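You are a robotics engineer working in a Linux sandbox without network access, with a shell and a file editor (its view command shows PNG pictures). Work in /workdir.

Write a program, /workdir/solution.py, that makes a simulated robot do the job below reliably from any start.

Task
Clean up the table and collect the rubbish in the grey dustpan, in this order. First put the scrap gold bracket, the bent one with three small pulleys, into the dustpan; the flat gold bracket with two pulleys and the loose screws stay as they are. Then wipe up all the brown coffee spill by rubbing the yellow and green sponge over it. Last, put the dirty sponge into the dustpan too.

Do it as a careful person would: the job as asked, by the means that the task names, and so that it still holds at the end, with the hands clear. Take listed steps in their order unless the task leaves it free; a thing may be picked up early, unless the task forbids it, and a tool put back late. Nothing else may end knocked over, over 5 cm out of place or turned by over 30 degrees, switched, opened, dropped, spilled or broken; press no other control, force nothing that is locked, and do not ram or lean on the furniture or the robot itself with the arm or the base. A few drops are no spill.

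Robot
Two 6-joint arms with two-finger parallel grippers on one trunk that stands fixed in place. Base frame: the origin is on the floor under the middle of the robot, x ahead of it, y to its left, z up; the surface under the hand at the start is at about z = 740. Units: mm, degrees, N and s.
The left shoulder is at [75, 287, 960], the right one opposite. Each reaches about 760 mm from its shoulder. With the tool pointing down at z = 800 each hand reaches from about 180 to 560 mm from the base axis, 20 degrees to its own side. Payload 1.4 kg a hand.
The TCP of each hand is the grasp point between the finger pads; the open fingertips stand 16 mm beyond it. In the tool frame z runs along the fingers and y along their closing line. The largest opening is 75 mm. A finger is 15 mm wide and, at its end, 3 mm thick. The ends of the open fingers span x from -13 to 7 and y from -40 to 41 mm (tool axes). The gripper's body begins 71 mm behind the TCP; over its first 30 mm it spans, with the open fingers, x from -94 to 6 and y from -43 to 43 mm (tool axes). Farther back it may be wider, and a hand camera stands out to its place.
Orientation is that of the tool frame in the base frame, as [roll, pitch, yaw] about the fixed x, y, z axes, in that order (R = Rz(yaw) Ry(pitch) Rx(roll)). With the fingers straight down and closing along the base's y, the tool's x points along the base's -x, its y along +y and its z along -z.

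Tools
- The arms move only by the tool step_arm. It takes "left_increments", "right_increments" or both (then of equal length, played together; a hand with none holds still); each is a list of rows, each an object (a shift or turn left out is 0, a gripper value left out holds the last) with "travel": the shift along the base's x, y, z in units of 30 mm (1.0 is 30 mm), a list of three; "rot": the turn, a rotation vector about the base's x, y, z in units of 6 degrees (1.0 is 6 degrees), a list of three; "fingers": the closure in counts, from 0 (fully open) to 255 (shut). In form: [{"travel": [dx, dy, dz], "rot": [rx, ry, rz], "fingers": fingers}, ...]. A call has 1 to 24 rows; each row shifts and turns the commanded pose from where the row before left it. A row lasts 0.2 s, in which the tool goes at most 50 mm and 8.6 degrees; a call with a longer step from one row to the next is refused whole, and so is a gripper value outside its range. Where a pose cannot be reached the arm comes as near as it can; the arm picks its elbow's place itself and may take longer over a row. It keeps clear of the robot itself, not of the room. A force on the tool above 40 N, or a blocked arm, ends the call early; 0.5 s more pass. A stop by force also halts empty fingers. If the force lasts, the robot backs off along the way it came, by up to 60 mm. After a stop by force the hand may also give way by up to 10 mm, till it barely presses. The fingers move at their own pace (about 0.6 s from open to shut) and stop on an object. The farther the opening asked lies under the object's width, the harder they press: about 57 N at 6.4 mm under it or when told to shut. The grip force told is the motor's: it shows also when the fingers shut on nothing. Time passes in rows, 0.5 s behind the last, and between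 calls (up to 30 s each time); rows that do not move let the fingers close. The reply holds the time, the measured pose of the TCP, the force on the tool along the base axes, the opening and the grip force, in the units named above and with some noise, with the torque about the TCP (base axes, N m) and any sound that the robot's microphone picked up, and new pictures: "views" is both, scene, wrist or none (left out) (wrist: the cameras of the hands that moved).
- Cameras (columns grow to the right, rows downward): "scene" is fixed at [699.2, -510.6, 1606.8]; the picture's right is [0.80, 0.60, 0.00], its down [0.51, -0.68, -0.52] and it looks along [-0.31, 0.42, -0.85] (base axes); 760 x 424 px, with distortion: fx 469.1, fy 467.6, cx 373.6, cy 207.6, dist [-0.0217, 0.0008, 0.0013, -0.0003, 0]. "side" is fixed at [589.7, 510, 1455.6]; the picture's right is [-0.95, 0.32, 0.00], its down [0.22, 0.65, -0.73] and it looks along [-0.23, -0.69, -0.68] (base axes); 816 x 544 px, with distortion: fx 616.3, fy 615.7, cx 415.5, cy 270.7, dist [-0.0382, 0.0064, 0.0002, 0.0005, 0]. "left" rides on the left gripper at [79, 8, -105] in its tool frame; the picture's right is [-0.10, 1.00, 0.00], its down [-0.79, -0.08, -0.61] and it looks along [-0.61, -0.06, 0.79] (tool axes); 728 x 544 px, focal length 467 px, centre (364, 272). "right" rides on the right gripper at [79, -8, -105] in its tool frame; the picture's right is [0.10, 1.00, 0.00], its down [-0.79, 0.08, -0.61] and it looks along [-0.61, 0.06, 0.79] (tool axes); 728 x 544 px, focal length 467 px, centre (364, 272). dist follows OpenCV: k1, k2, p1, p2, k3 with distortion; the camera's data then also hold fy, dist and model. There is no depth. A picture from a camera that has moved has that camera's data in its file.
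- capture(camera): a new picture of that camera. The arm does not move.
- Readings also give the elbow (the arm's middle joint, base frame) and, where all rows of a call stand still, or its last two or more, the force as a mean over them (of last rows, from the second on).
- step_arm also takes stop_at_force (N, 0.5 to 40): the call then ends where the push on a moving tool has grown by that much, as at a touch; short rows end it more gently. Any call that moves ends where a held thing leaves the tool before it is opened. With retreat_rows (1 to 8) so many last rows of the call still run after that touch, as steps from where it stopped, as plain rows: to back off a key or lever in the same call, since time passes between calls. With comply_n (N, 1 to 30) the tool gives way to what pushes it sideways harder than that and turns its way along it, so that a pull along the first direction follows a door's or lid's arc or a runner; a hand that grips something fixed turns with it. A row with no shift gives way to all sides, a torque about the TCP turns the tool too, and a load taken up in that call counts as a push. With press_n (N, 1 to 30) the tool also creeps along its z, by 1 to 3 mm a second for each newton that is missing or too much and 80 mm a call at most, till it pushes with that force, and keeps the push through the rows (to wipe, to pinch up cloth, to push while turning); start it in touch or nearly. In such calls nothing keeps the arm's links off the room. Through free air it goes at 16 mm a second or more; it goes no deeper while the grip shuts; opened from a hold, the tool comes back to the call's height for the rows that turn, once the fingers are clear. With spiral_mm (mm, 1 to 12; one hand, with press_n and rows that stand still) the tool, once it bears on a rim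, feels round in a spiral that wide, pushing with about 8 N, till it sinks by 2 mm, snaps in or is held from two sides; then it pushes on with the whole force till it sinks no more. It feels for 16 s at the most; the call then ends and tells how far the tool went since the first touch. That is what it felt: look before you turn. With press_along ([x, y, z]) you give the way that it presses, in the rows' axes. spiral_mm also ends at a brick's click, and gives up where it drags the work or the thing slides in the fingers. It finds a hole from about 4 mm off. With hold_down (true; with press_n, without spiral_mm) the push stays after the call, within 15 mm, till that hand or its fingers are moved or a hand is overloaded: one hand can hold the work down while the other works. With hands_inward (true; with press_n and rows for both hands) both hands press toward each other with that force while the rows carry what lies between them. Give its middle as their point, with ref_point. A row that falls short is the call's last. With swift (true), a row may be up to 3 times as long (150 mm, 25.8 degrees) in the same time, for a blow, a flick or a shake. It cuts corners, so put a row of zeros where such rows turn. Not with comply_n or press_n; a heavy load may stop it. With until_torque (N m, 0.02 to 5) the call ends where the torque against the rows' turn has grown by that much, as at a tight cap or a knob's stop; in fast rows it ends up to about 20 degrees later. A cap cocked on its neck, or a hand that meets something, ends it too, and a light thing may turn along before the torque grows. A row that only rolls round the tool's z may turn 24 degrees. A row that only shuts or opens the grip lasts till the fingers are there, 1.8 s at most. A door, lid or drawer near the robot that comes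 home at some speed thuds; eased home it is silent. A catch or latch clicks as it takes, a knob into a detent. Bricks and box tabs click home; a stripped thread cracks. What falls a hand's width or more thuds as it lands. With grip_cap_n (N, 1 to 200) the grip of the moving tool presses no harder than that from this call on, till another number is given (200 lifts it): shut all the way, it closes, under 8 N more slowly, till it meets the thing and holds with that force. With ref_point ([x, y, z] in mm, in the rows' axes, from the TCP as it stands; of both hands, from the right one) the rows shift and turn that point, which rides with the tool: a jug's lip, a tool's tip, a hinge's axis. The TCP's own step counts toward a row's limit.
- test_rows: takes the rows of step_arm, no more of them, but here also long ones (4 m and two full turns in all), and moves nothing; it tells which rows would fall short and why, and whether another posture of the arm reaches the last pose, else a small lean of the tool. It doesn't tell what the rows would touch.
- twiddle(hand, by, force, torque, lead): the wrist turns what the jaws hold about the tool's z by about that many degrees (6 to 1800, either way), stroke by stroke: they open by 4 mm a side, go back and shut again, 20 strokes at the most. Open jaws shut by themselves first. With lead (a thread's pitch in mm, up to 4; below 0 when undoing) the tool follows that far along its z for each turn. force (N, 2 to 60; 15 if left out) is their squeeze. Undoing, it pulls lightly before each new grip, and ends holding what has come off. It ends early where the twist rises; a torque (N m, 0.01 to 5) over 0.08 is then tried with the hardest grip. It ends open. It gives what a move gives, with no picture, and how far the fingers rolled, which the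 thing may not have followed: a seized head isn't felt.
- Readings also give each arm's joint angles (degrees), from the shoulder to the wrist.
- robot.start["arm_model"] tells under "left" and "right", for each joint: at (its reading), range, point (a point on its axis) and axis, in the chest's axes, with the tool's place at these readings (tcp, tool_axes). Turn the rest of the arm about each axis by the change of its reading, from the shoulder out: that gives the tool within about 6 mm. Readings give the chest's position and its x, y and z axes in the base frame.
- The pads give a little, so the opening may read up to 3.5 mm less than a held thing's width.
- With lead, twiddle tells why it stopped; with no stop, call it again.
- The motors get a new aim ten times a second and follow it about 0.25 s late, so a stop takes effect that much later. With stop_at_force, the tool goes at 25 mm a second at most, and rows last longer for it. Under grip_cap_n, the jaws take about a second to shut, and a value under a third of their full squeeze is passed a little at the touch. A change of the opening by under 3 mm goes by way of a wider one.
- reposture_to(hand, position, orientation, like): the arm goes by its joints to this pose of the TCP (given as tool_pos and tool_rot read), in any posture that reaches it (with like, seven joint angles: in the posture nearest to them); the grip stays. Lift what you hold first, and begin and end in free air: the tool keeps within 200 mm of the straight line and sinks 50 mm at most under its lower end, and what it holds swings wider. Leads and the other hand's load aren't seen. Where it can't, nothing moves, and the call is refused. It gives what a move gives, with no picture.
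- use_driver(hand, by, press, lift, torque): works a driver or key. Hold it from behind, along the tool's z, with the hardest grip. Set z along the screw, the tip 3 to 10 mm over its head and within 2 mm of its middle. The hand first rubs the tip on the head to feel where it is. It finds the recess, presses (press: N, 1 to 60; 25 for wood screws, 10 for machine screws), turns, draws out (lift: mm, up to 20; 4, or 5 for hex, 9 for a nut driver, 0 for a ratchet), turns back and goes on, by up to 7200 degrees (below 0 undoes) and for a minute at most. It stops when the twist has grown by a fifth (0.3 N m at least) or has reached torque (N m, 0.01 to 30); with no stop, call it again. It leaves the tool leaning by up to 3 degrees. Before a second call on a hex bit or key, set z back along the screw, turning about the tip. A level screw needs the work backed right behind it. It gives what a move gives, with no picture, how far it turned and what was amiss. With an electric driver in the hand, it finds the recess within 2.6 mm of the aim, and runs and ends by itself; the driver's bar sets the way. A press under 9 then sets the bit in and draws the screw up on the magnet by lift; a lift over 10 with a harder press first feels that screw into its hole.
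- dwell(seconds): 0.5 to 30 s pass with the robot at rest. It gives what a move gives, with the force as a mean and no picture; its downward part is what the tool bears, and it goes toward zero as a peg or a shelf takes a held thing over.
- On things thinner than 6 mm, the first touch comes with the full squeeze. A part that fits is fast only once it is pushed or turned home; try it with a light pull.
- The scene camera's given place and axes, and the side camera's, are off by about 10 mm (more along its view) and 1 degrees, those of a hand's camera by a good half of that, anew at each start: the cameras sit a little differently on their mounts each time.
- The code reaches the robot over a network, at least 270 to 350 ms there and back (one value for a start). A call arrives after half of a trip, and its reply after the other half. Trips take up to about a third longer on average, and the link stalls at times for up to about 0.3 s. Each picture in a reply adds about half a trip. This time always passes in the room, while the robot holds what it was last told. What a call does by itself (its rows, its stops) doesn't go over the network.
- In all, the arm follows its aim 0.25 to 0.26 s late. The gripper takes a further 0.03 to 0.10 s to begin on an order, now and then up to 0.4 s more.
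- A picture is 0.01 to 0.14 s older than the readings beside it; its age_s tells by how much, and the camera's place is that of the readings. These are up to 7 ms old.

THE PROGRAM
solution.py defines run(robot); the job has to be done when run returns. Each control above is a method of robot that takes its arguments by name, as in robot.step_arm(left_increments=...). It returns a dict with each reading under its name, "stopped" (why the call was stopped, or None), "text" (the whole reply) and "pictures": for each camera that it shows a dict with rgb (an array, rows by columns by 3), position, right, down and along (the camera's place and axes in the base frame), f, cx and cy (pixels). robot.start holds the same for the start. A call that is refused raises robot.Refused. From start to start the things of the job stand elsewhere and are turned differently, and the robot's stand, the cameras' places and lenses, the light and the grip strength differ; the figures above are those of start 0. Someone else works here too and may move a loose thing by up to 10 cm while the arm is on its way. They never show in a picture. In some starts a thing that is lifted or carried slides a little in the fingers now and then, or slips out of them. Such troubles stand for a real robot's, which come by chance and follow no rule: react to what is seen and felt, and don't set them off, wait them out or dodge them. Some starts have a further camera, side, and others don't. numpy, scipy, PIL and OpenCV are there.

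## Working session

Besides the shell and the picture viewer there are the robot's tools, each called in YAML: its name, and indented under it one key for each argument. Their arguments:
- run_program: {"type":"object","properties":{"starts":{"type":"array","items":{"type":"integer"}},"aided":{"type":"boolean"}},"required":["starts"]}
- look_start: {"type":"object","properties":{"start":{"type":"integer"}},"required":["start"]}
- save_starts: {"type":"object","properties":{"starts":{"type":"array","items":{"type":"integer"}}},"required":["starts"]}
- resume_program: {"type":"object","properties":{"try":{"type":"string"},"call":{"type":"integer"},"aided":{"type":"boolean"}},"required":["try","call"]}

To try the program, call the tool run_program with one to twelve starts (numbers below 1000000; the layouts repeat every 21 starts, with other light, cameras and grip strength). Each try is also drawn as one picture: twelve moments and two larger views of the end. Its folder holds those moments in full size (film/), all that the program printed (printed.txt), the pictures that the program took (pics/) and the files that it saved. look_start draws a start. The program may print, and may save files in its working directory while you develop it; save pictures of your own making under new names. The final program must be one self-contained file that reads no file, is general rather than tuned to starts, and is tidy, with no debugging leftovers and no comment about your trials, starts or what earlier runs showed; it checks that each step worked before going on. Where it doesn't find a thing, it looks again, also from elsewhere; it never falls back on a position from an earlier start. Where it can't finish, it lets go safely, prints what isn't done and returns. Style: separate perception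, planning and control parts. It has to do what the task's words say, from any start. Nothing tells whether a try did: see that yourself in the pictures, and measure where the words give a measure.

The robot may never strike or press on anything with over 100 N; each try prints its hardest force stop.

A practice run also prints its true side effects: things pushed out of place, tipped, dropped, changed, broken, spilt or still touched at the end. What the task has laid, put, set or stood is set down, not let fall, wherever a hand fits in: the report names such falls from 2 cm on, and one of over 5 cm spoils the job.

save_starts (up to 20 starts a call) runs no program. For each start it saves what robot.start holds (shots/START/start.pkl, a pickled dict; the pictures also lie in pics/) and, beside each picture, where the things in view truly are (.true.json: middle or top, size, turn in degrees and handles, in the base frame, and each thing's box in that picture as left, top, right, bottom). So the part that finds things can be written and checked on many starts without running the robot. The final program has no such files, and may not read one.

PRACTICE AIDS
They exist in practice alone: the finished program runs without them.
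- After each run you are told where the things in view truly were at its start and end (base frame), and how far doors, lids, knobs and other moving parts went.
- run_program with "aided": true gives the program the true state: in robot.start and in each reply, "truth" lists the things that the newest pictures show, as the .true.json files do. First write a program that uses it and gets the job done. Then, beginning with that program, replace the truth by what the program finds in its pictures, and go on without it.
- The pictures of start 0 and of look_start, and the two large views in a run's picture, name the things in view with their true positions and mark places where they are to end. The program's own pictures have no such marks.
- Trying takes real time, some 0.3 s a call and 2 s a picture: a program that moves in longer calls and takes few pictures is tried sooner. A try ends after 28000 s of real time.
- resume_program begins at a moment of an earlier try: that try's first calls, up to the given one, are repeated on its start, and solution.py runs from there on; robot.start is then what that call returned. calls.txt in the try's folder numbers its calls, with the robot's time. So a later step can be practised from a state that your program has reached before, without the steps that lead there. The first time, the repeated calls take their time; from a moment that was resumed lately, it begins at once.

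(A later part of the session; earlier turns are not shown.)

```bash
cd /workdir && mkdir -p dev && cat > dev/overview.py <<'EOF'
import pickle, json, numpy as np, cv2, glob
for i in range(40):
    s=pickle.load(open(f'shots/{i}/start.pkl','rb'))
    th={}
    for f in glob.glob(f'shots/{i}/pics/*.true.json'):
        for t in json.load(open(f))['things']:
            th.setdefault(t['name'],t)
    print(i, list(s['pictures']), s['left_tool_pos'], s['right_tool_pos'], s['chest position'])
    if i<23:
      for n in th:
        if n in('dial cord pulley',): continue
        t=th[n]
        print('    ',n,t['centre'],t.get('size'),t.get('yaw'),t.get('tilt'),t.get('foot_top_z'),t.get('corners','') if n=='sponge' else '')
ims=[pickle.load(open(f'shots/{i}/start.pkl','rb'))['pictures']['scene']['rgb'] for i in range(21)]
print([im.shape for im in ims])
EOF
python3 dev/overview.py
```

```text
0 ['scene', 'right', 'left', 'side'] [260.7, 75.8, 995.3] [329.3, -214.9, 994.5] [-0.1, -0.0, 960.0]
     three pulley bracket [679.0, -134.0, 753.0] [56.0, 27.0, 27.0] -74.0 0 [740.0, 767.0] 
     dustpan [445.0, -232.0, 772.0] [343.0, 245.0, 64.0] -90.0 0 [740.0, 804.0] 
     sponge [451.0, 140.0, 756.0] None None None None [[504.0, 132.0, 769.0], [478.0, 186.0, 757.0], [398.0, 148.0, 743.0], [424.0, 94.0, 757.0]]
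     sorting tray [628.0, -335.0, 750.0] [220.0, 90.0, 20.0] -90.0 0 [740.0, 760.0] 
     snapped dial cord [647.0, -46.0, 751.0] None None None None 
     13 mm flat washer [623.0, 29.0, 740.0] [13.0, 12.0, 1.0] -39.0 0 [740.0, 741.0] 
     two pulley bracket [629.0, 110.0, 746.0] [34.0, 56.0, 14.0] -90.0 1 [739.0, 754.0] 
1 ['scene', 'right', 'left', 'side'] [258.1, 90.1, 994.4] [285.9, -173.5, 994.8] [-0.1, 0.0, 960.1]
     three pulley bracket [673.0, -182.0, 753.0] [56.0, 27.0, 27.0] 127.0 0 [740.0, 767.0] 
     dustpan [424.0, -361.0, 772.0] [343.0, 245.0, 64.0] 92.0 0 [740.0, 804.0] 
     sponge [360.0, 229.0, 756.0] None None None None [[405.0, 200.0, 757.0], [370.0, 282.0, 769.0], [315.0, 258.0, 743.0], [350.0, 176.0, 743.0]]
2 ['scene', 'right', 'left', 'side'] [259.8, 80.0, 995.6] [299.7, -148.4, 994.9] [0.1, 0.1, 960.0]
     three pulley bracket [571.0, -28.0, 753.0] [56.0, 27.0, 27.0] -148.0 0 [740.0, 767.0] 
     dustpan [421.0, -310.0, 772.0] [343.0, 245.0, 64.0] -91.0 0 [740.0, 804.0] 
     sponge [461.0, 239.0, 756.0] None None None None [[515.0, 241.0, 757.0], [480.0, 289.0, 743.0], [407.0, 237.0, 743.0], [442.0, 188.0, 743.0]]
     snapped dial cord [647.0, -46.0, 751.0] None None None None 
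     13 mm flat washer [623.0, 29.0, 740.0] [13.0, 12.0, 1.0] -39.0 0 [740.0, 741.0] 
     two pulley bracket [630.0, 110.0, 746.0] [34.0, 56.0, 14.0] -90.0 1 [739.0, 754.0] 
3 ['scene', 'right', 'left', 'side'] [269.7, 44.3, 995.4] [282.8, -177.9, 994.9] [0.1, -0.0, 959.9]
     three pulley bracket [626.0, -179.0, 753.0] [56.0, 27.0, 27.0] -153.0 0 [740.0, 767.0] 
     dustpan [395.0, -282.0, 772.0] [343.0, 245.0, 64.0] -90.0 0 [740.0, 804.0] 
     sponge [328.0, 75.0, 756.0] None None None None [[363.0, 116.0, 743.0], [303.0, 123.0, 757.0], [293.0, 34.0, 769.0], [353.0, 27.0, 743.0]]
     two pulley bracket [580.0, 60.0, 746.0] [34.0, 56.0, 14.0] -90.0 1 [739.0, 754.0] 
     13 mm flat washer [573.0, -21.0, 740.0] [13.0, 12.0, 1.0] -39.0 0 [740.0, 741.0] 
     snapped dial cord [597.0, -96.0, 751.0] None None None None 
     dial pointer carriage [588.0, 29.0, 747.0] [17.0, 48.0, 13.0] -86.0 1 [740.0, 753.0] 
     dial cord spring [614.0, -77.0, 742.0] [24.0, 4.0, 4.0] -19.0 0 [740.0, 744.0] 
     12.8 mm crowned washer [611.0, -2.0, 740.0] [13.0, 12.0, 1.0] -73.0 0 [740.0, 741.0] 
     sorting tray [578.0, -385.0, 750.0] [220.0, 90.0, 20.0] -90.0 0 [740.0, 760.0] 
4 ['scene', 'right', 'left', 'side'] [265.1, 67.6, 995.6] [307.3, -247.1, 994.8] [-0.1, 0.1, 959.9]
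     three pulley bracket [671.0, -167.0, 753.0] [56.0, 27.0, 27.0] 95.0 0 [740.0, 767.0] 
     dustpan [425.0, -386.0, 772.0] [343.0, 245.0, 64.0] 91.0 0 [740.0, 804.0] 
     sponge [406.0, 97.0, 756.0] None None None None [[455.0, 120.0, 743.0], [366.0, 133.0, 743.0], [357.0, 74.0, 743.0], [446.0, 61.0, 757.0]]
     sorting tray [628.0, -385.0, 750.0] [220.0, 90.0, 20.0] -90.0 0 [740.0, 760.0] 
     two pulley bracket [630.0, 60.0, 746.0] [34.0, 56.0, 14.0] -90.0 1 [739.0, 754.0] 
     snapped dial cord [647.0, -96.0, 751.0] None None None None 
5 ['scene', 'right', 'left', 'side'] [272.6, 30.2, 995.8] [302.5, -252.9, 1029.9] [0.0, -0.0, 959.9]
     three pulley bracket [639.0, -215.0, 753.0] [56.0, 27.0, 27.0] 104.0 0 [740.0, 767.0] 
     dustpan [395.0, -282.0, 772.0] [343.0, 245.0, 64.0] -90.0 0 [740.0, 804.0] 
     sponge [344.0, 88.0, 756.0] None None None None [[378.0, 46.0, 743.0], [369.0, 136.0, 743.0], [310.0, 129.0, 743.0], [319.0, 40.0, 769.0]]
     7 mm pan head screw [542.0, -23.0, 742.0] [5.0, 5.0, 9.0] -39.0 80 [739.0, 746.0] 
     8 mm pan head screw [556.0, 3.0, 746.0] [5.0, 5.0, 10.0] 52.0 74 [742.0, 750.0] 
     two pulley bracket [580.0, 60.0, 746.0] [34.0, 56.0, 14.0] -90.0 1 [739.0, 754.0] 
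     13 mm flat washer [573.0, -21.0, 740.0] [13.0, 12.0, 1.0] -39.0 0 [740.0, 741.0] 
     dial pointer carriage [588.0, 29.0, 747.0] [17.0, 48.0, 13.0] -86.0 1 [740.0, 753.0] 
     sorting tray [578.0, -385.0, 750.0] [220.0, 90.0, 20.0] -90.0 0 [740.0, 760.0] 
     12.8 mm crowned washer [611.0, -2.0, 740.0] [13.0, 12.0, 1.0] -73.0 0 [740.0, 741.0] 
     snapped dial cord [597.0, -96.0, 751.0] None None None None 
     dial cord spring [614.0, -77.0, 742.0] [24.0, 4.0, 4.0] -19.0 0 [740.0, 744.0] 
6 ['scene', 'right', 'left', 'side'] [260.9, 85.8, 995.1] [318.4, -232.4, 995.3] [-0.1, 0.1, 960.1]
     three pulley bracket [610.0, -187.0, 753.0] [56.0, 27.0, 27.0] 60.0 0 [740.0, 767.0] 
     dustpan [395.0, -282.0, 772.0] [343.0, 245.0, 64.0] -90.0 0 [740.0, 804.0] 
     sponge [354.0, 248.0, 756.0] None None None None [[408.0, 254.0, 757.0], [369.0, 300.0, 743.0], [300.0, 242.0, 743.0], [339.0, 196.0, 743.0]]
     sorting tray [578.0, -385.0, 750.0] [220.0, 90.0, 20.0] -90.0 0 [740.0, 760.0] 
     8 mm pan head screw [556.0, 3.0, 746.0] [5.0, 5.0, 10.0] 52.0 74 [742.0, 750.0] 
     12.2 mm crowned washer [557.0, 2.0, 743.0] [12.0, 12.0, 1.0] -19.0 14 [741.0, 746.0] 
     snapped dial cord [597.0, -96.0, 751.0] None None None None 
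     two pulley bracket [580.0, 60.0, 746.0] [34.0, 56.0, 14.0] -90.0 1 [739.0, 754.0] 
     dial pointer carriage [588.0, 29.0, 747.0] [17.0, 48.0, 13.0] -86.0 1 [740.0, 753.0] 
     dial cord spring [614.0, -77.0, 742.0] [24.0, 4.0, 4.0] -19.0 0 [740.0, 744.0] 
     12.8 mm crowned washer [614.0, -54.0, 740.0] [13.0, 12.0, 1.0] -56.0 0 [740.0, 741.0] 
7 ['scene', 'right', 'left', 'side'] [259.1, 83.3, 995.4] [248.9, -477.8, 994.3] [0.1, 0.1, 959.9]
     three pulley bracket [573.0, -140.0, 753.0] [56.0, 27.0, 27.0] 130.0 0 [740.0, 767.0] 
     dustpan [395.0, -232.0, 772.0] [343.0, 245.0, 64.0] -90.0 0 [740.0, 804.0] 
     sponge [343.0, 256.0, 756.0] None None None None [[377.0, 214.0, 743.0], [369.0, 303.0, 743.0], [309.0, 298.0, 757.0], [317.0, 209.0, 769.0]]
     two pulley bracket [580.0, 110.0, 746.0] [34.0, 56.0, 14.0] -90.0 1 [739.0, 754.0] 
     dial pointer carriage [588.0, 79.0, 747.0] [17.0, 48.0, 13.0] -86.0 1 [740.0, 753.0] 
     pulled tuning knob [580.0, -600.0, 749.0] [41.0, 41.0, 19.0] -90.0 0 [740.0, 759.0] 
     12.8 mm crowned washer [611.0, 48.0, 740.0] [13.0, 12.0, 1.0] -73.0 0 [740.0, 741.0] 
     sorting tray [578.0, -335.0, 750.0] [220.0, 90.0, 20.0] -90.0 0 [740.0, 760.0] 
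     snapped dial cord [597.0, -46.0, 751.0] None None None None 
     pulled tone knob [565.0, -655.0, 749.0] [29.0, 29.0, 19.0] -10.0 0 [740.0, 759.0] 
     dial cord spring [614.0, -27.0, 742.0] [24.0, 4.0, 4.0] -19.0 0 [740.0, 744.0] 
8 ['scene', 'right', 'left', 'side'] [261.9, 77.1, 996.4] [298.8, -146.1, 995.4] [-0.1, -0.0, 960.1]
     three pulley bracket [677.0, -112.0, 753.0] [56.0, 27.0, 27.0] -44.0 0 [740.0, 767.0] 
     dustpan [445.0, -232.0, 772.0] [343.0, 245.0, 64.0] -90.0 0 [740.0, 804.0] 
     sponge [432.0, 188.0, 756.0] None None None None [[483.0, 206.0, 743.0], [396.0, 228.0, 743.0], [381.0, 170.0, 743.0], [468.0, 148.0, 757.0]]
     snapped dial cord [647.0, -46.0, 751.0] None None None None 
     two pulley bracket [630.0, 110.0, 746.0] [34.0, 56.0, 14.0] -90.0 1 [739.0, 754.0] 
9 ['scene', 'right', 'left', 'side'] [266.9, 61.8, 995.1] [324.7, -223.8, 995.0] [-0.1, -0.1, 960.0]
     three pulley bracket [590.0, -138.0, 753.0] [56.0, 27.0, 27.0] -112.0 0 [740.0, 767.0] 
     dustpan [434.0, -361.0, 772.0] [343.0, 245.0, 64.0] 89.0 0 [740.0, 804.0] 
     sponge [504.0, 225.0, 756.0] None None None None [[558.0, 219.0, 757.0], [489.0, 277.0, 769.0], [450.0, 231.0, 757.0], [519.0, 173.0, 743.0]]
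     sorting tray [628.0, -385.0, 750.0] [220.0, 90.0, 20.0] -90.0 0 [740.0, 760.0] 
     snapped dial cord [647.0, -96.0, 751.0] None None None None 
     two pulley bracket [630.0, 60.0, 746.0] [34.0, 56.0, 14.0] -90.0 1 [739.0, 754.0] 
     dial cord spring [664.0, -77.0, 742.0] [24.0, 4.0, 4.0] -19.0 0 [740.0, 744.0] 
     dial pointer carriage [638.0, 29.0, 747.0] [17.0, 48.0, 13.0] -86.0 1 [740.0, 753.0] 
10 ['scene', 'right', 'left', 'side'] [259.5, 87.2, 994.8] [317.5, -232.7, 994.9] [0.2, 0.1, 959.8]
     three pulley bracket [643.0, -216.0, 753.0] [56.0, 27.0, 27.0] 153.0 0 [740.0, 767.0] 
     dustpan [426.0, -273.0, 772.0] [343.0, 245.0, 64.0] 91.0 0 [740.0, 804.0] 
     sponge [466.0, 157.0, 756.0] None None None None [[511.0, 127.0, 743.0], [476.0, 210.0, 743.0], [421.0, 186.0, 757.0], [456.0, 104.0, 769.0]]
     sorting tray [628.0, -385.0, 750.0] [220.0, 90.0, 20.0] -90.0 0 [740.0, 760.0] 
     snapped dial cord [647.0, -96.0, 751.0] None None None None 
     two pulley bracket [630.0, 60.0, 746.0] [34.0, 56.0, 14.0] -90.0 1 [739.0, 754.0] 
11 ['scene', 'right', 'left', 'side'] [312.6, 118.6, 995.4] [281.0, -178.9, 994.3] [0.1, 0.0, 960.1]
     three pulley bracket [538.0, -91.0, 753.0] [56.0, 27.0, 27.0] -156.0 0 [740.0, 767.0] 
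     dustpan [373.0, -377.0, 772.0] [343.0, 245.0, 64.0] 83.0 0 [740.0, 804.0] 
     sponge [406.0, 307.0, 756.0] None None None None [[455.0, 284.0, 769.0], [446.0, 343.0, 743.0], [357.0, 330.0, 743.0], [366.0, 271.0, 757.0]]
     7 mm pan head screw [542.0, 27.0, 742.0] [5.0, 5.0, 9.0] -39.0 80 [739.0, 746.0] 
     8 mm pan head screw [556.0, 53.0, 746.0] [5.0, 5.0, 10.0] 52.0 74 [742.0, 750.0] 
     12.2 mm crowned washer [557.0, 52.0, 743.0] [12.0, 12.0, 1.0] -19.0 14 [741.0, 746.0] 
     two pulley bracket [579.0, 110.0, 746.0] [34.0, 56.0, 14.0] -90.0 1 [739.0, 754.0] 
     dial pointer carriage [588.0, 79.0, 747.0] [17.0, 48.0, 13.0] -86.0 1 [740.0, 753.0] 
     13 mm flat washer [573.0, 29.0, 740.0] [13.0, 12.0, 1.0] -39.0 0 [740.0, 741.0] 
     12.8 mm crowned washer [611.0, 48.0, 740.0] [13.0, 12.0, 1.0] -73.0 0 [740.0, 741.0] 
12 ['scene', 'right', 'left', 'side'] [305.0, 131.2, 995.4] [285.9, -171.6, 994.8] [-0.0, -0.1, 960.0]
     three pulley bracket [613.0, -81.0, 753.0] [56.0, 27.0, 27.0] -81.0 0 [740.0, 767.0] 
     dustpan [409.0, -422.0, 772.0] [343.0, 245.0, 64.0] 89.0 0 [740.0, 804.0] 
     sponge [468.0, 269.0, 756.0] None None None None [[515.0, 243.0, 769.0], [510.0, 302.0, 757.0], [421.0, 295.0, 743.0], [426.0, 236.0, 757.0]]
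     two pulley bracket [630.0, 160.0, 746.0] [34.0, 56.0, 14.0] -90.0 1 [739.0, 754.0] 
     dial pointer carriage [638.0, 129.0, 747.0] [17.0, 48.0, 13.0] -86.0 1 [740.0, 753.0] 
     snapped dial cord [647.0, 4.0, 751.0] None None None None 
     12.8 mm crowned washer [661.0, 98.0, 740.0] [13.0, 12.0, 1.0] -73.0 0 [740.0, 741.0] 
     sorting tray [628.0, -285.0, 750.0] [220.0, 90.0, 20.0] -90.0 0 [740.0, 760.0] 
13 ['scene', 'right', 'left', 'side'] [259.8, 86.6, 995.3] [253.7, -469.8, 1016.1] [-0.0, -0.1, 959.9]
     three pulley bracket [604.0, -140.0, 753.0] [56.0, 27.0, 27.0] 94.0 0 [740.0, 767.0] 
     dustpan [445.0, -232.0, 772.0] [343.0, 245.0, 64.0] -90.0 0 [740.0, 804.0] 
     sponge [428.0, 301.0, 756.0] None None None None [[482.0, 299.0, 743.0], [450.0, 350.0, 757.0], [374.0, 303.0, 769.0], [406.0, 252.0, 743.0]]
     7 mm pan head screw [592.0, 27.0, 742.0] [5.0, 5.0, 9.0] -39.0 80 [739.0, 746.0] 
     8 mm pan head screw [606.0, 53.0, 746.0] [5.0, 5.0, 10.0] 52.0 74 [742.0, 750.0] 
     12.2 mm crowned washer [607.0, 52.0, 743.0] [12.0, 12.0, 1.0] -19.0 14 [741.0, 746.0] 
     6 mm pan head screw [612.0, 30.0, 742.0] [5.0, 5.0, 8.0] -112.0 78 [739.0, 746.0] 
     5 mm pan head screw [622.0, 68.0, 742.0] [5.0, 5.0, 7.0] 88.0 75 [739.0, 746.0] 
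     two pulley bracket [629.0, 110.0, 746.0] [34.0, 56.0, 14.0] -90.0 1 [739.0, 754.0] 
     13 mm flat washer [623.0, 29.0, 740.0] [13.0, 12.0, 1.0] -39.0 0 [740.0, 741.0] 
14 ['scene', 'right', 'left', 'side'] [258.4, 89.4, 995.1] [265.2, -202.3, 1034.9] [-0.0, -0.1, 960.0]
     three pulley bracket [614.0, -187.0, 753.0] [56.0, 27.0, 27.0] -80.0 0 [740.0, 767.0] 
     dustpan [445.0, -282.0, 772.0] [343.0, 245.0, 64.0] -90.0 0 [740.0, 804.0] 
     sponge [467.0, 212.0, 756.0] None None None None [[515.0, 237.0, 743.0], [462.0, 266.0, 757.0], [420.0, 186.0, 769.0], [472.0, 158.0, 743.0]]
     two pulley bracket [630.0, 60.0, 746.0] [34.0, 56.0, 14.0] -90.0 1 [739.0, 754.0] 
15 ['scene', 'right', 'left', 'side'] [266.7, 64.1, 996.4] [284.0, -176.4, 994.9] [0.2, -0.1, 960.1]
     three pulley bracket [568.0, -143.0, 753.0] [56.0, 27.0, 27.0] -123.0 0 [740.0, 767.0] 
     dustpan [373.0, -339.0, 772.0] [343.0, 245.0, 64.0] 98.0 0 [740.0, 804.0] 
     sponge [480.0, 141.0, 756.0] None None None None [[530.0, 121.0, 743.0], [518.0, 180.0, 743.0], [430.0, 161.0, 769.0], [442.0, 102.0, 743.0]]
     8 mm pan head screw [556.0, 53.0, 746.0] [5.0, 5.0, 10.0] 52.0 74 [742.0, 750.0] 
     13 mm flat washer [573.0, 29.0, 740.0] [13.0, 12.0, 1.0] -39.0 0 [740.0, 741.0] 
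     two pulley bracket [579.0, 110.0, 746.0] [34.0, 56.0, 14.0] -90.0 1 [739.0, 754.0] 
     dial pointer carriage [588.0, 79.0, 747.0] [17.0, 48.0, 13.0] -86.0 1 [740.0, 753.0] 
     sorting tray [578.0, -335.0, 750.0] [220.0, 90.0, 20.0] -90.0 0 [740.0, 760.0] 
     snapped dial cord [597.0, -46.0, 751.0] None None None None 
     12.8 mm crowned washer [611.0, 48.0, 740.0] [13.0, 12.0, 1.0] -73.0 0 [740.0, 741.0] 
     dial cord spring [614.0, -27.0, 742.0] [24.0, 4.0, 4.0] -19.0 0 [740.0, 744.0] 
16 ['scene', 'right', 'left', 'side'] [259.9, 85.9, 995.2] [241.3, -486.4, 994.3] [0.2, 0.0, 960.1]
     three pulley bracket [615.0, -150.0, 753.0] [56.0, 27.0, 27.0] 36.0 0 [740.0, 767.0] 
     dustpan [445.0, -232.0, 772.0] [343.0, 245.0, 64.0] -90.0 0 [740.0, 804.0] 
     sponge [450.0, 152.0, 756.0] None None None None [[502.0, 166.0, 757.0], [418.0, 195.0, 769.0], [398.0, 138.0, 757.0], [483.0, 109.0, 743.0]]
     13 mm flat washer [623.0, 29.0, 740.0] [13.0, 12.0, 1.0] -39.0 0 [740.0, 741.0] 
     two pulley bracket [630.0, 110.0, 746.0] [34.0, 56.0, 14.0] -90.0 1 [739.0, 754.0] 
17 ['scene', 'right', 'left', 'side'] [267.4, 59.0, 995.5] [284.9, -176.0, 1023.6] [-0.1, 0.0, 960.1]
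     three pulley bracket [621.0, -182.0, 753.0] [56.0, 27.0, 27.0] 11.0 0 [740.0, 767.0] 
     dustpan [445.0, -232.0, 772.0] [343.0, 245.0, 64.0] -90.0 0 [740.0, 804.0] 
     sponge [380.0, 150.0, 756.0] None None None None [[434.0, 152.0, 757.0], [357.0, 199.0, 769.0], [326.0, 148.0, 757.0], [403.0, 101.0, 743.0]]
     13 mm flat washer [623.0, 29.0, 740.0] [13.0, 12.0, 1.0] -39.0 0 [740.0, 741.0] 
     two pulley bracket [630.0, 110.0, 746.0] [34.0, 56.0, 14.0] -90.0 1 [739.0, 754.0] 
     dial pointer carriage [638.0, 79.0, 747.0] [17.0, 48.0, 13.0] -86.0 1 [740.0, 753.0] 
     7 mm pan head screw [637.0, 62.0, 742.0] [5.0, 5.0, 9.0] 6.0 79 [739.0, 746.0] 
     split washer [629.0, -16.0, 740.0] [8.0, 8.0, 1.0] -28.0 0 [740.0, 741.0] 
18 ['scene', 'right', 'left', 'side'] [264.0, 71.4, 995.3] [327.3, -221.6, 995.0] [0.1, 0.0, 960.1]
     three pulley bracket [693.0, -156.0, 753.0] [56.0, 27.0, 27.0] -35.0 0 [740.0, 767.0] 
     dustpan [445.0, -232.0, 772.0] [343.0, 245.0, 64.0] -90.0 0 [740.0, 804.0] 
     sponge [374.0, 170.0, 756.0] None None None None [[423.0, 192.0, 743.0], [335.0, 207.0, 769.0], [325.0, 148.0, 743.0], [413.0, 133.0, 743.0]]
     sorting tray [628.0, -335.0, 750.0] [220.0, 90.0, 20.0] -90.0 0 [740.0, 760.0] 
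     7 mm pan head screw [592.0, 27.0, 742.0] [5.0, 5.0, 9.0] -39.0 80 [739.0, 746.0] 
     8 mm pan head screw [606.0, 53.0, 746.0] [5.0, 5.0, 10.0] 52.0 74 [742.0, 750.0] 
     12.2 mm crowned washer [607.0, 52.0, 743.0] [12.0, 12.0, 1.0] -19.0 14 [741.0, 746.0] 
     snapped dial cord [647.0, -46.0, 751.0] None None None None 
     two pulley bracket [629.0, 110.0, 746.0] [34.0, 56.0, 14.0] -90.0 1 [739.0, 754.0] 
     dial pointer carriage [638.0, 79.0, 747.0] [17.0, 48.0, 13.0] -86.0 1 [740.0, 753.0] 
19 ['scene', 'right', 'left', 'side'] [267.5, 58.0, 995.5] [282.0, -181.1, 1017.0] [-0.0, -0.0, 959.9]
     three pulley bracket [602.0, -179.0, 753.0] [56.0, 27.0, 27.0] 77.0 0 [740.0, 767.0] 
     dustpan [395.0, -232.0, 772.0] [343.0, 245.0, 64.0] -90.0 0 [740.0, 804.0] 
     sponge [346.0, 137.0, 756.0] None None None None [[390.0, 168.0, 743.0], [334.0, 190.0, 743.0], [302.0, 106.0, 769.0], [358.0, 84.0, 743.0]]
     12.2 mm crowned washer [557.0, 52.0, 743.0] [12.0, 12.0, 1.0] -19.0 14 [741.0, 746.0] 
     13 mm flat washer [573.0, 29.0, 740.0] [13.0, 12.0, 1.0] -39.0 0 [740.0, 741.0] 
     two pulley bracket [580.0, 110.0, 746.0] [34.0, 56.0, 14.0] -90.0 1 [739.0, 754.0] 
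     dial pointer carriage [588.0, 79.0, 747.0] [17.0, 48.0, 13.0] -86.0 1 [740.0, 753.0] 
     snapped dial cord [597.0, -46.0, 751.0] None None None None 
     sorting tray [578.0, -335.0, 750.0] [220.0, 90.0, 20.0] -90.0 0 [740.0, 760.0] 
     12.8 mm crowned washer [611.0, 48.0, 740.0] [13.0, 12.0, 1.0] -73.0 0 [740.0, 741.0] 
     dial cord spring [614.0, -27.0, 742.0] [24.0, 4.0, 4.0] -19.0 0 [740.0, 744.0] 
20 ['scene', 'right', 'left', 'side'] [255.4, 93.2, 1016.3] [294.3, -159.4, 994.9] [0.0, 0.0, 960.0]
     three pulley bracket [660.0, -177.0, 753.0] [56.0, 27.0, 27.0] 29.0 0 [740.0, 767.0] 
     dustpan [426.0, -257.0, 772.0] [343.0, 245.0, 64.0] -83.0 0 [740.0, 804.0] 
     sponge [484.0, 272.0, 756.0] None None None None [[534.0, 292.0, 743.0], [484.0, 326.0, 757.0], [434.0, 252.0, 769.0], [484.0, 218.0, 757.0]]
     snapped dial cord [647.0, -46.0, 751.0] None None None None 
21 ['scene', 'right', 'left', 'side'] [313.1, 117.4, 995.3] [322.7, -225.0, 994.6] [0.2, 0.1, 960.0]
     three pulley bracket [679.0, -134.0, 753.0] [56.0, 27.0, 27.0] -74.0 0 [740.0, 767.0] 
     dustpan [445.0, -232.0, 772.0] [343.0, 245.0, 64.0] -90.0 0 [740.0, 804.0] 
     sponge [451.0, 140.0, 756.0] None None None None [[504.0, 132.0, 769.0], [478.0, 186.0, 757.0], [398.0, 148.0, 743.0], [424.0, 94.0, 757.0]]
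     5 mm pan head screw [592.0, 39.0, 742.0] [5.0, 5.0, 7.0] 93.0 77 [738.0, 747.0] 
     7 mm pan head screw [592.0, 27.0, 742.0] [5.0, 5.0, 9.0] -39.0 80 [739.0, 746.0] 
     8 mm pan head screw [606.0, 53.0, 746.0] [5.0, 5.0, 10.0] 52.0 74 [742.0, 750.0] 
     12.2 mm crowned washer [607.0, 52.0, 743.0] [12.0, 12.0, 1.0] -19.0 14 [741.0, 746.0] 
22 ['scene', 'right', 'left', 'side'] [269.2, 51.2, 995.2] [317.6, -235.3, 1021.5] [0.1, 0.0, 960.1]
     three pulley bracket [673.0, -182.0, 753.0] [56.0, 27.0, 27.0] 127.0 0 [740.0, 767.0] 
     dustpan [424.0, -361.0, 772.0] [343.0, 245.0, 64.0] 92.0 0 [740.0, 804.0] 
     sponge [360.0, 229.0, 756.0] None None None None [[405.0, 200.0, 757.0], [370.0, 282.0, 769.0], [315.0, 258.0, 743.0], [350.0, 176.0, 743.0]]
     8 mm pan head screw [606.0, 53.0, 746.0] [5.0, 5.0, 10.0] 52.0 74 [742.0, 750.0] 
     7 mm pan head screw [604.0, 36.0, 742.0] [5.0, 5.0, 9.0] 114.0 80 [739.0, 746.0] 
     12.2 mm crowned washer [607.0, 52.0, 743.0] [12.0, 12.0, 1.0] -19.0 14 [741.0, 746.0] 
     sorting tray [628.0, -335.0, 750.0] [220.0, 90.0, 20.0] -90.0 0 [740.0, 760.0] 
     6 mm pan head screw [617.0, 31.0, 742.0] [5.0, 5.0, 8.0] 79.0 74 [738.0, 747.0] 
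     5 mm pan head screw [622.0, 67.0, 742.0] [5.0, 5.0, 7.0] 88.0 75 [739.0, 746.0] 
     13 mm flat washer [623.0, 29.0, 740.0] [13.0, 12.0, 1.0] -39.0 0 [740.0, 741.0] 
     two pulley bracket [630.0, 110.0, 746.0] [34.0, 56.0, 14.0] -90.0 1 [739.0, 754.0] 
     split washer [629.0, -16.0, 740.0] [8.0, 8.0, 1.0] -28.0 0 [740.0, 741.0] 
23 ['scene', 'right', 'left', 'side'] [263.7, 67.9, 995.8] [305.5, -135.4, 995.4] [-0.0, 0.1, 959.9]
24 ['scene', 'right', 'left', 'side'] [263.8, 66.1, 1025.1] [297.1, -259.6, 994.8] [-0.0, 0.1, 959.8]
25 ['scene', 'right', 'left', 'side'] [269.3, 49.7, 995.7] [324.8, -223.7, 994.9] [0.0, 0.2, 960.0]
26 ['scene', 'right', 'left', 'side'] [268.1, 58.7, 995.6] [316.3, -235.3, 994.7] [-0.0, -0.2, 960.2]
27 ['scene', 'right', 'left', 'side'] [268.2, 54.4, 995.4] [310.3, -242.9, 994.9] [-0.2, 0.1, 960.1]
28 ['scene', 'right', 'left', 'side'] [261.8, 80.1, 995.2] [287.8, -168.1, 995.0] [0.1, 0.2, 960.1]
29 ['scene', 'right', 'left', 'side'] [263.1, 79.0, 996.2] [329.4, -218.2, 994.8] [0.0, -0.0, 960.1]
30 ['scene', 'right', 'left', 'side'] [261.0, 76.8, 995.2] [324.6, -224.1, 995.3] [0.2, -0.1, 960.0]
31 ['scene', 'right', 'left', 'side'] [267.1, 59.8, 995.1] [314.5, -237.1, 1023.2] [-0.2, 0.1, 959.9]
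32 ['scene', 'right', 'left', 'side'] [261.3, 74.3, 995.6] [252.4, -474.6, 993.3] [-0.1, -0.1, 960.0]
33 ['scene', 'right', 'left', 'side'] [310.6, 121.0, 995.4] [307.2, -131.3, 994.9] [0.3, -0.1, 960.1]
34 ['scene', 'right', 'left', 'side'] [261.5, 76.5, 995.4] [291.2, -161.5, 995.0] [-0.2, 0.1, 960.2]
35 ['scene', 'right', 'left', 'side'] [261.0, 83.7, 994.9] [233.6, -493.5, 994.2] [-0.0, 0.1, 959.9]
36 ['scene', 'right', 'left', 'side'] [258.9, 84.6, 997.2] [347.6, -241.2, 995.1] [-0.1, 0.0, 960.1]
37 ['scene', 'right', 'left', 'side'] [268.5, 52.7, 995.6] [291.7, -161.8, 995.3] [-0.1, 0.1, 959.9]
38 ['scene', 'right', 'left', 'side'] [264.8, 65.7, 995.7] [236.7, -490.2, 1015.8] [-0.1, 0.1, 960.0]
39 ['scene', 'right', 'left', 'side'] [264.8, 61.8, 996.0] [293.4, -160.4, 995.2] [-0.0, 0.1, 960.1]
[(424, 760, 3), (424, 760, 3), (424, 760, 3), (424, 760, 3), (424, 760, 3), (424, 760, 3), (424, 760, 3), (424, 760, 3), (424, 760, 3), (424, 760, 3), (424, 760, 3), (424, 760, 3), (424, 760, 3), (424, 760, 3), (424, 760, 3), (424, 760, 3), (424, 760, 3), (424, 760, 3), (424, 760, 3), (424, 760, 3), (424, 760, 3)]
```

```bash
cd /workdir && cat > dev/mont.py <<'EOF'
import pickle, json, numpy as np, cv2, glob, sys
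def load(i): return pickle.load(open(f'/workdir/shots/{i}/start.pkl','rb'))
def mont(ims,cols,out,scale=1,labels=None):
    ims=[cv2.resize(im,None,fx=scale,fy=scale,interpolation=cv2.INTER_AREA if scale<1 else cv2.INTER_CUBIC) for im in ims]
    h=max(i.shape[0] for i in ims); w=max(i.shape[1] for i in ims)
    rows=(len(ims)+cols-1)//cols
    M=np.zeros((rows*h,cols*w,3),np.uint8)
    for k,im in enumerate(ims):
        if im.ndim==2: im=np.dstack([im]*3)
        im=np.ascontiguousarray(im)
        if labels is not None: cv2.putText(im,str(labels[k]),(3,16),0,0.55,(255,0,255),1,cv2.LINE_AA)
        M[k//cols*h:k//cols*h+im.shape[0],k%cols*w:k%cols*w+im.shape[1]]=im
    cv2.imwrite(out,M[...,::-1])
if __name__=='__main__':
    mont([load(i)['pictures']['scene']['rgb'] for i in range(1,13)],3,'pics/m_scene.png',0.8,list(range(1,13)))
    mont([load(i)['pictures']['side']['rgb'] for i in range(1,13)],4,'pics/m_side.png',0.58,list(range(1,13)))
    for i in range(40):
        s=load(i)['pictures']
        print(i,s['scene']['position'],s['scene']['f'],s['side']['position'],s['side']['f'],s['left']['f'],s['left']['rgb'].shape, s['side']['rgb'].shape)
EOF
python3 dev/mont.py | head -24
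```

```text
0 [ 699.2 -510.6 1606.8] 469.1 [ 589.7  510.  1455.6] 616.3 467.3 (544, 728, 3) (544, 816, 3)
1 [1019.  -640.9 1430.3] 512.8 [ 477.2 -923.2 1430. ] 574.7 467.3 (544, 728, 3) (544, 816, 3)
2 [1062.5  151.7 1443.1] 557.1 [ 875.  -627.7 1441.9] 585.8 467.3 (544, 728, 3) (544, 816, 3)
3 [ 769.6  335.2 1516.7] 569.7 [ 978.4 -337.9 1516. ] 619.3 467.3 (544, 728, 3) (544, 816, 3)
4 [1065.9 -271.8 1551.4] 519.4 [ 518.1  626.4 1858.3] 705.3 467.3 (544, 728, 3) (544, 816, 3)
5 [ 912.9  350.8 1381.8] 569.7 [  79.3 -816.5 1382.6] 705.3 467.3 (544, 728, 3) (544, 816, 3)
6 [1053.9   18.6 1509.8] 541.8 [ 707.4 -649.6 1539. ] 512.7 467.3 (544, 728, 3) (544, 816, 3)
7 [ 977.2 -120.  1563. ] 539.5 [ 852.1  964.2 2089.2] 705.3 467.3 (544, 728, 3) (544, 816, 3)
8 [1020.3 -318.6 1508. ] 496.0 [ 450.8 -707.9 1507.8] 564.9 467.3 (544, 728, 3) (544, 816, 3)
9 [1037.4 -277.1 1552. ] 569.7 [  548.3 -1027.4  1790.3] 685.6 467.3 (544, 728, 3) (544, 816, 3)
10 [ 747.8 -537.4 1576. ] 461.7 [ 521.3  596.4 1870.3] 705.3 467.3 (544, 728, 3) (544, 816, 3)
11 [ 918.    70.8 1667.9] 569.7 [ 723.6  615.  1408.9] 579.2 467.3 (544, 728, 3) (544, 816, 3)
12 [ 903.4  171.8 1647.9] 490.3 [ 522.2 -916.1 1440.4] 498.6 467.3 (544, 728, 3) (544, 816, 3)
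13 [ 902.5 -536.9 1482.1] 469.8 [1032.5  225.5 1482.9] 705.3 467.3 (544, 728, 3) (544, 816, 3)
14 [ 542.9  449.3 1585.3] 417.8 [ 867.1 -420.8 1585.4] 547.4 467.3 (544, 728, 3) (544, 816, 3)
15 [1063.6 -122.1 1418.8] 540.2 [ 942.3 -679.6 1861.6] 705.3 467.3 (544, 728, 3) (544, 816, 3)
16 [1114.8    8.5 1385.2] 556.9 [ 823.4 -725.7 1384.7] 655.3 467.3 (544, 728, 3) (544, 816, 3)
17 [1082.2   64.5 1378.5] 569.7 [ 810.3 -676.4 1377.9] 599.2 467.3 (544, 728, 3) (544, 816, 3)
18 [ 819.   654.3 1812.6] 569.7 [ 811.5 -562.6 1561.8] 553.3 467.3 (544, 728, 3) (544, 816, 3)
19 [ 759.1  172.1 1617.7] 569.7 [ 517.7  777.  1711.3] 705.3 467.3 (544, 728, 3) (544, 816, 3)
20 [ 997.3 -371.1 1521.9] 486.9 [ 361.2 -695.8 1521.7] 517.7 467.3 (544, 728, 3) (544, 816, 3)
21 [ 925.7 -634.5 1343.3] 525.5 [ 972.9  369.9 1344.1] 705.3 467.3 (544, 728, 3) (544, 816, 3)
22 [ 975.8 -698.8 1418. ] 494.3 [ 976.3  441.8 1420.1] 690.0 467.3 (544, 728, 3) (544, 816, 3)
23 [ 979.9 -443.9 1487.5] 492.1 [ 970.5  347.1 1423.4] 653.0 467.3 (544, 728, 3) (544, 816, 3)
```

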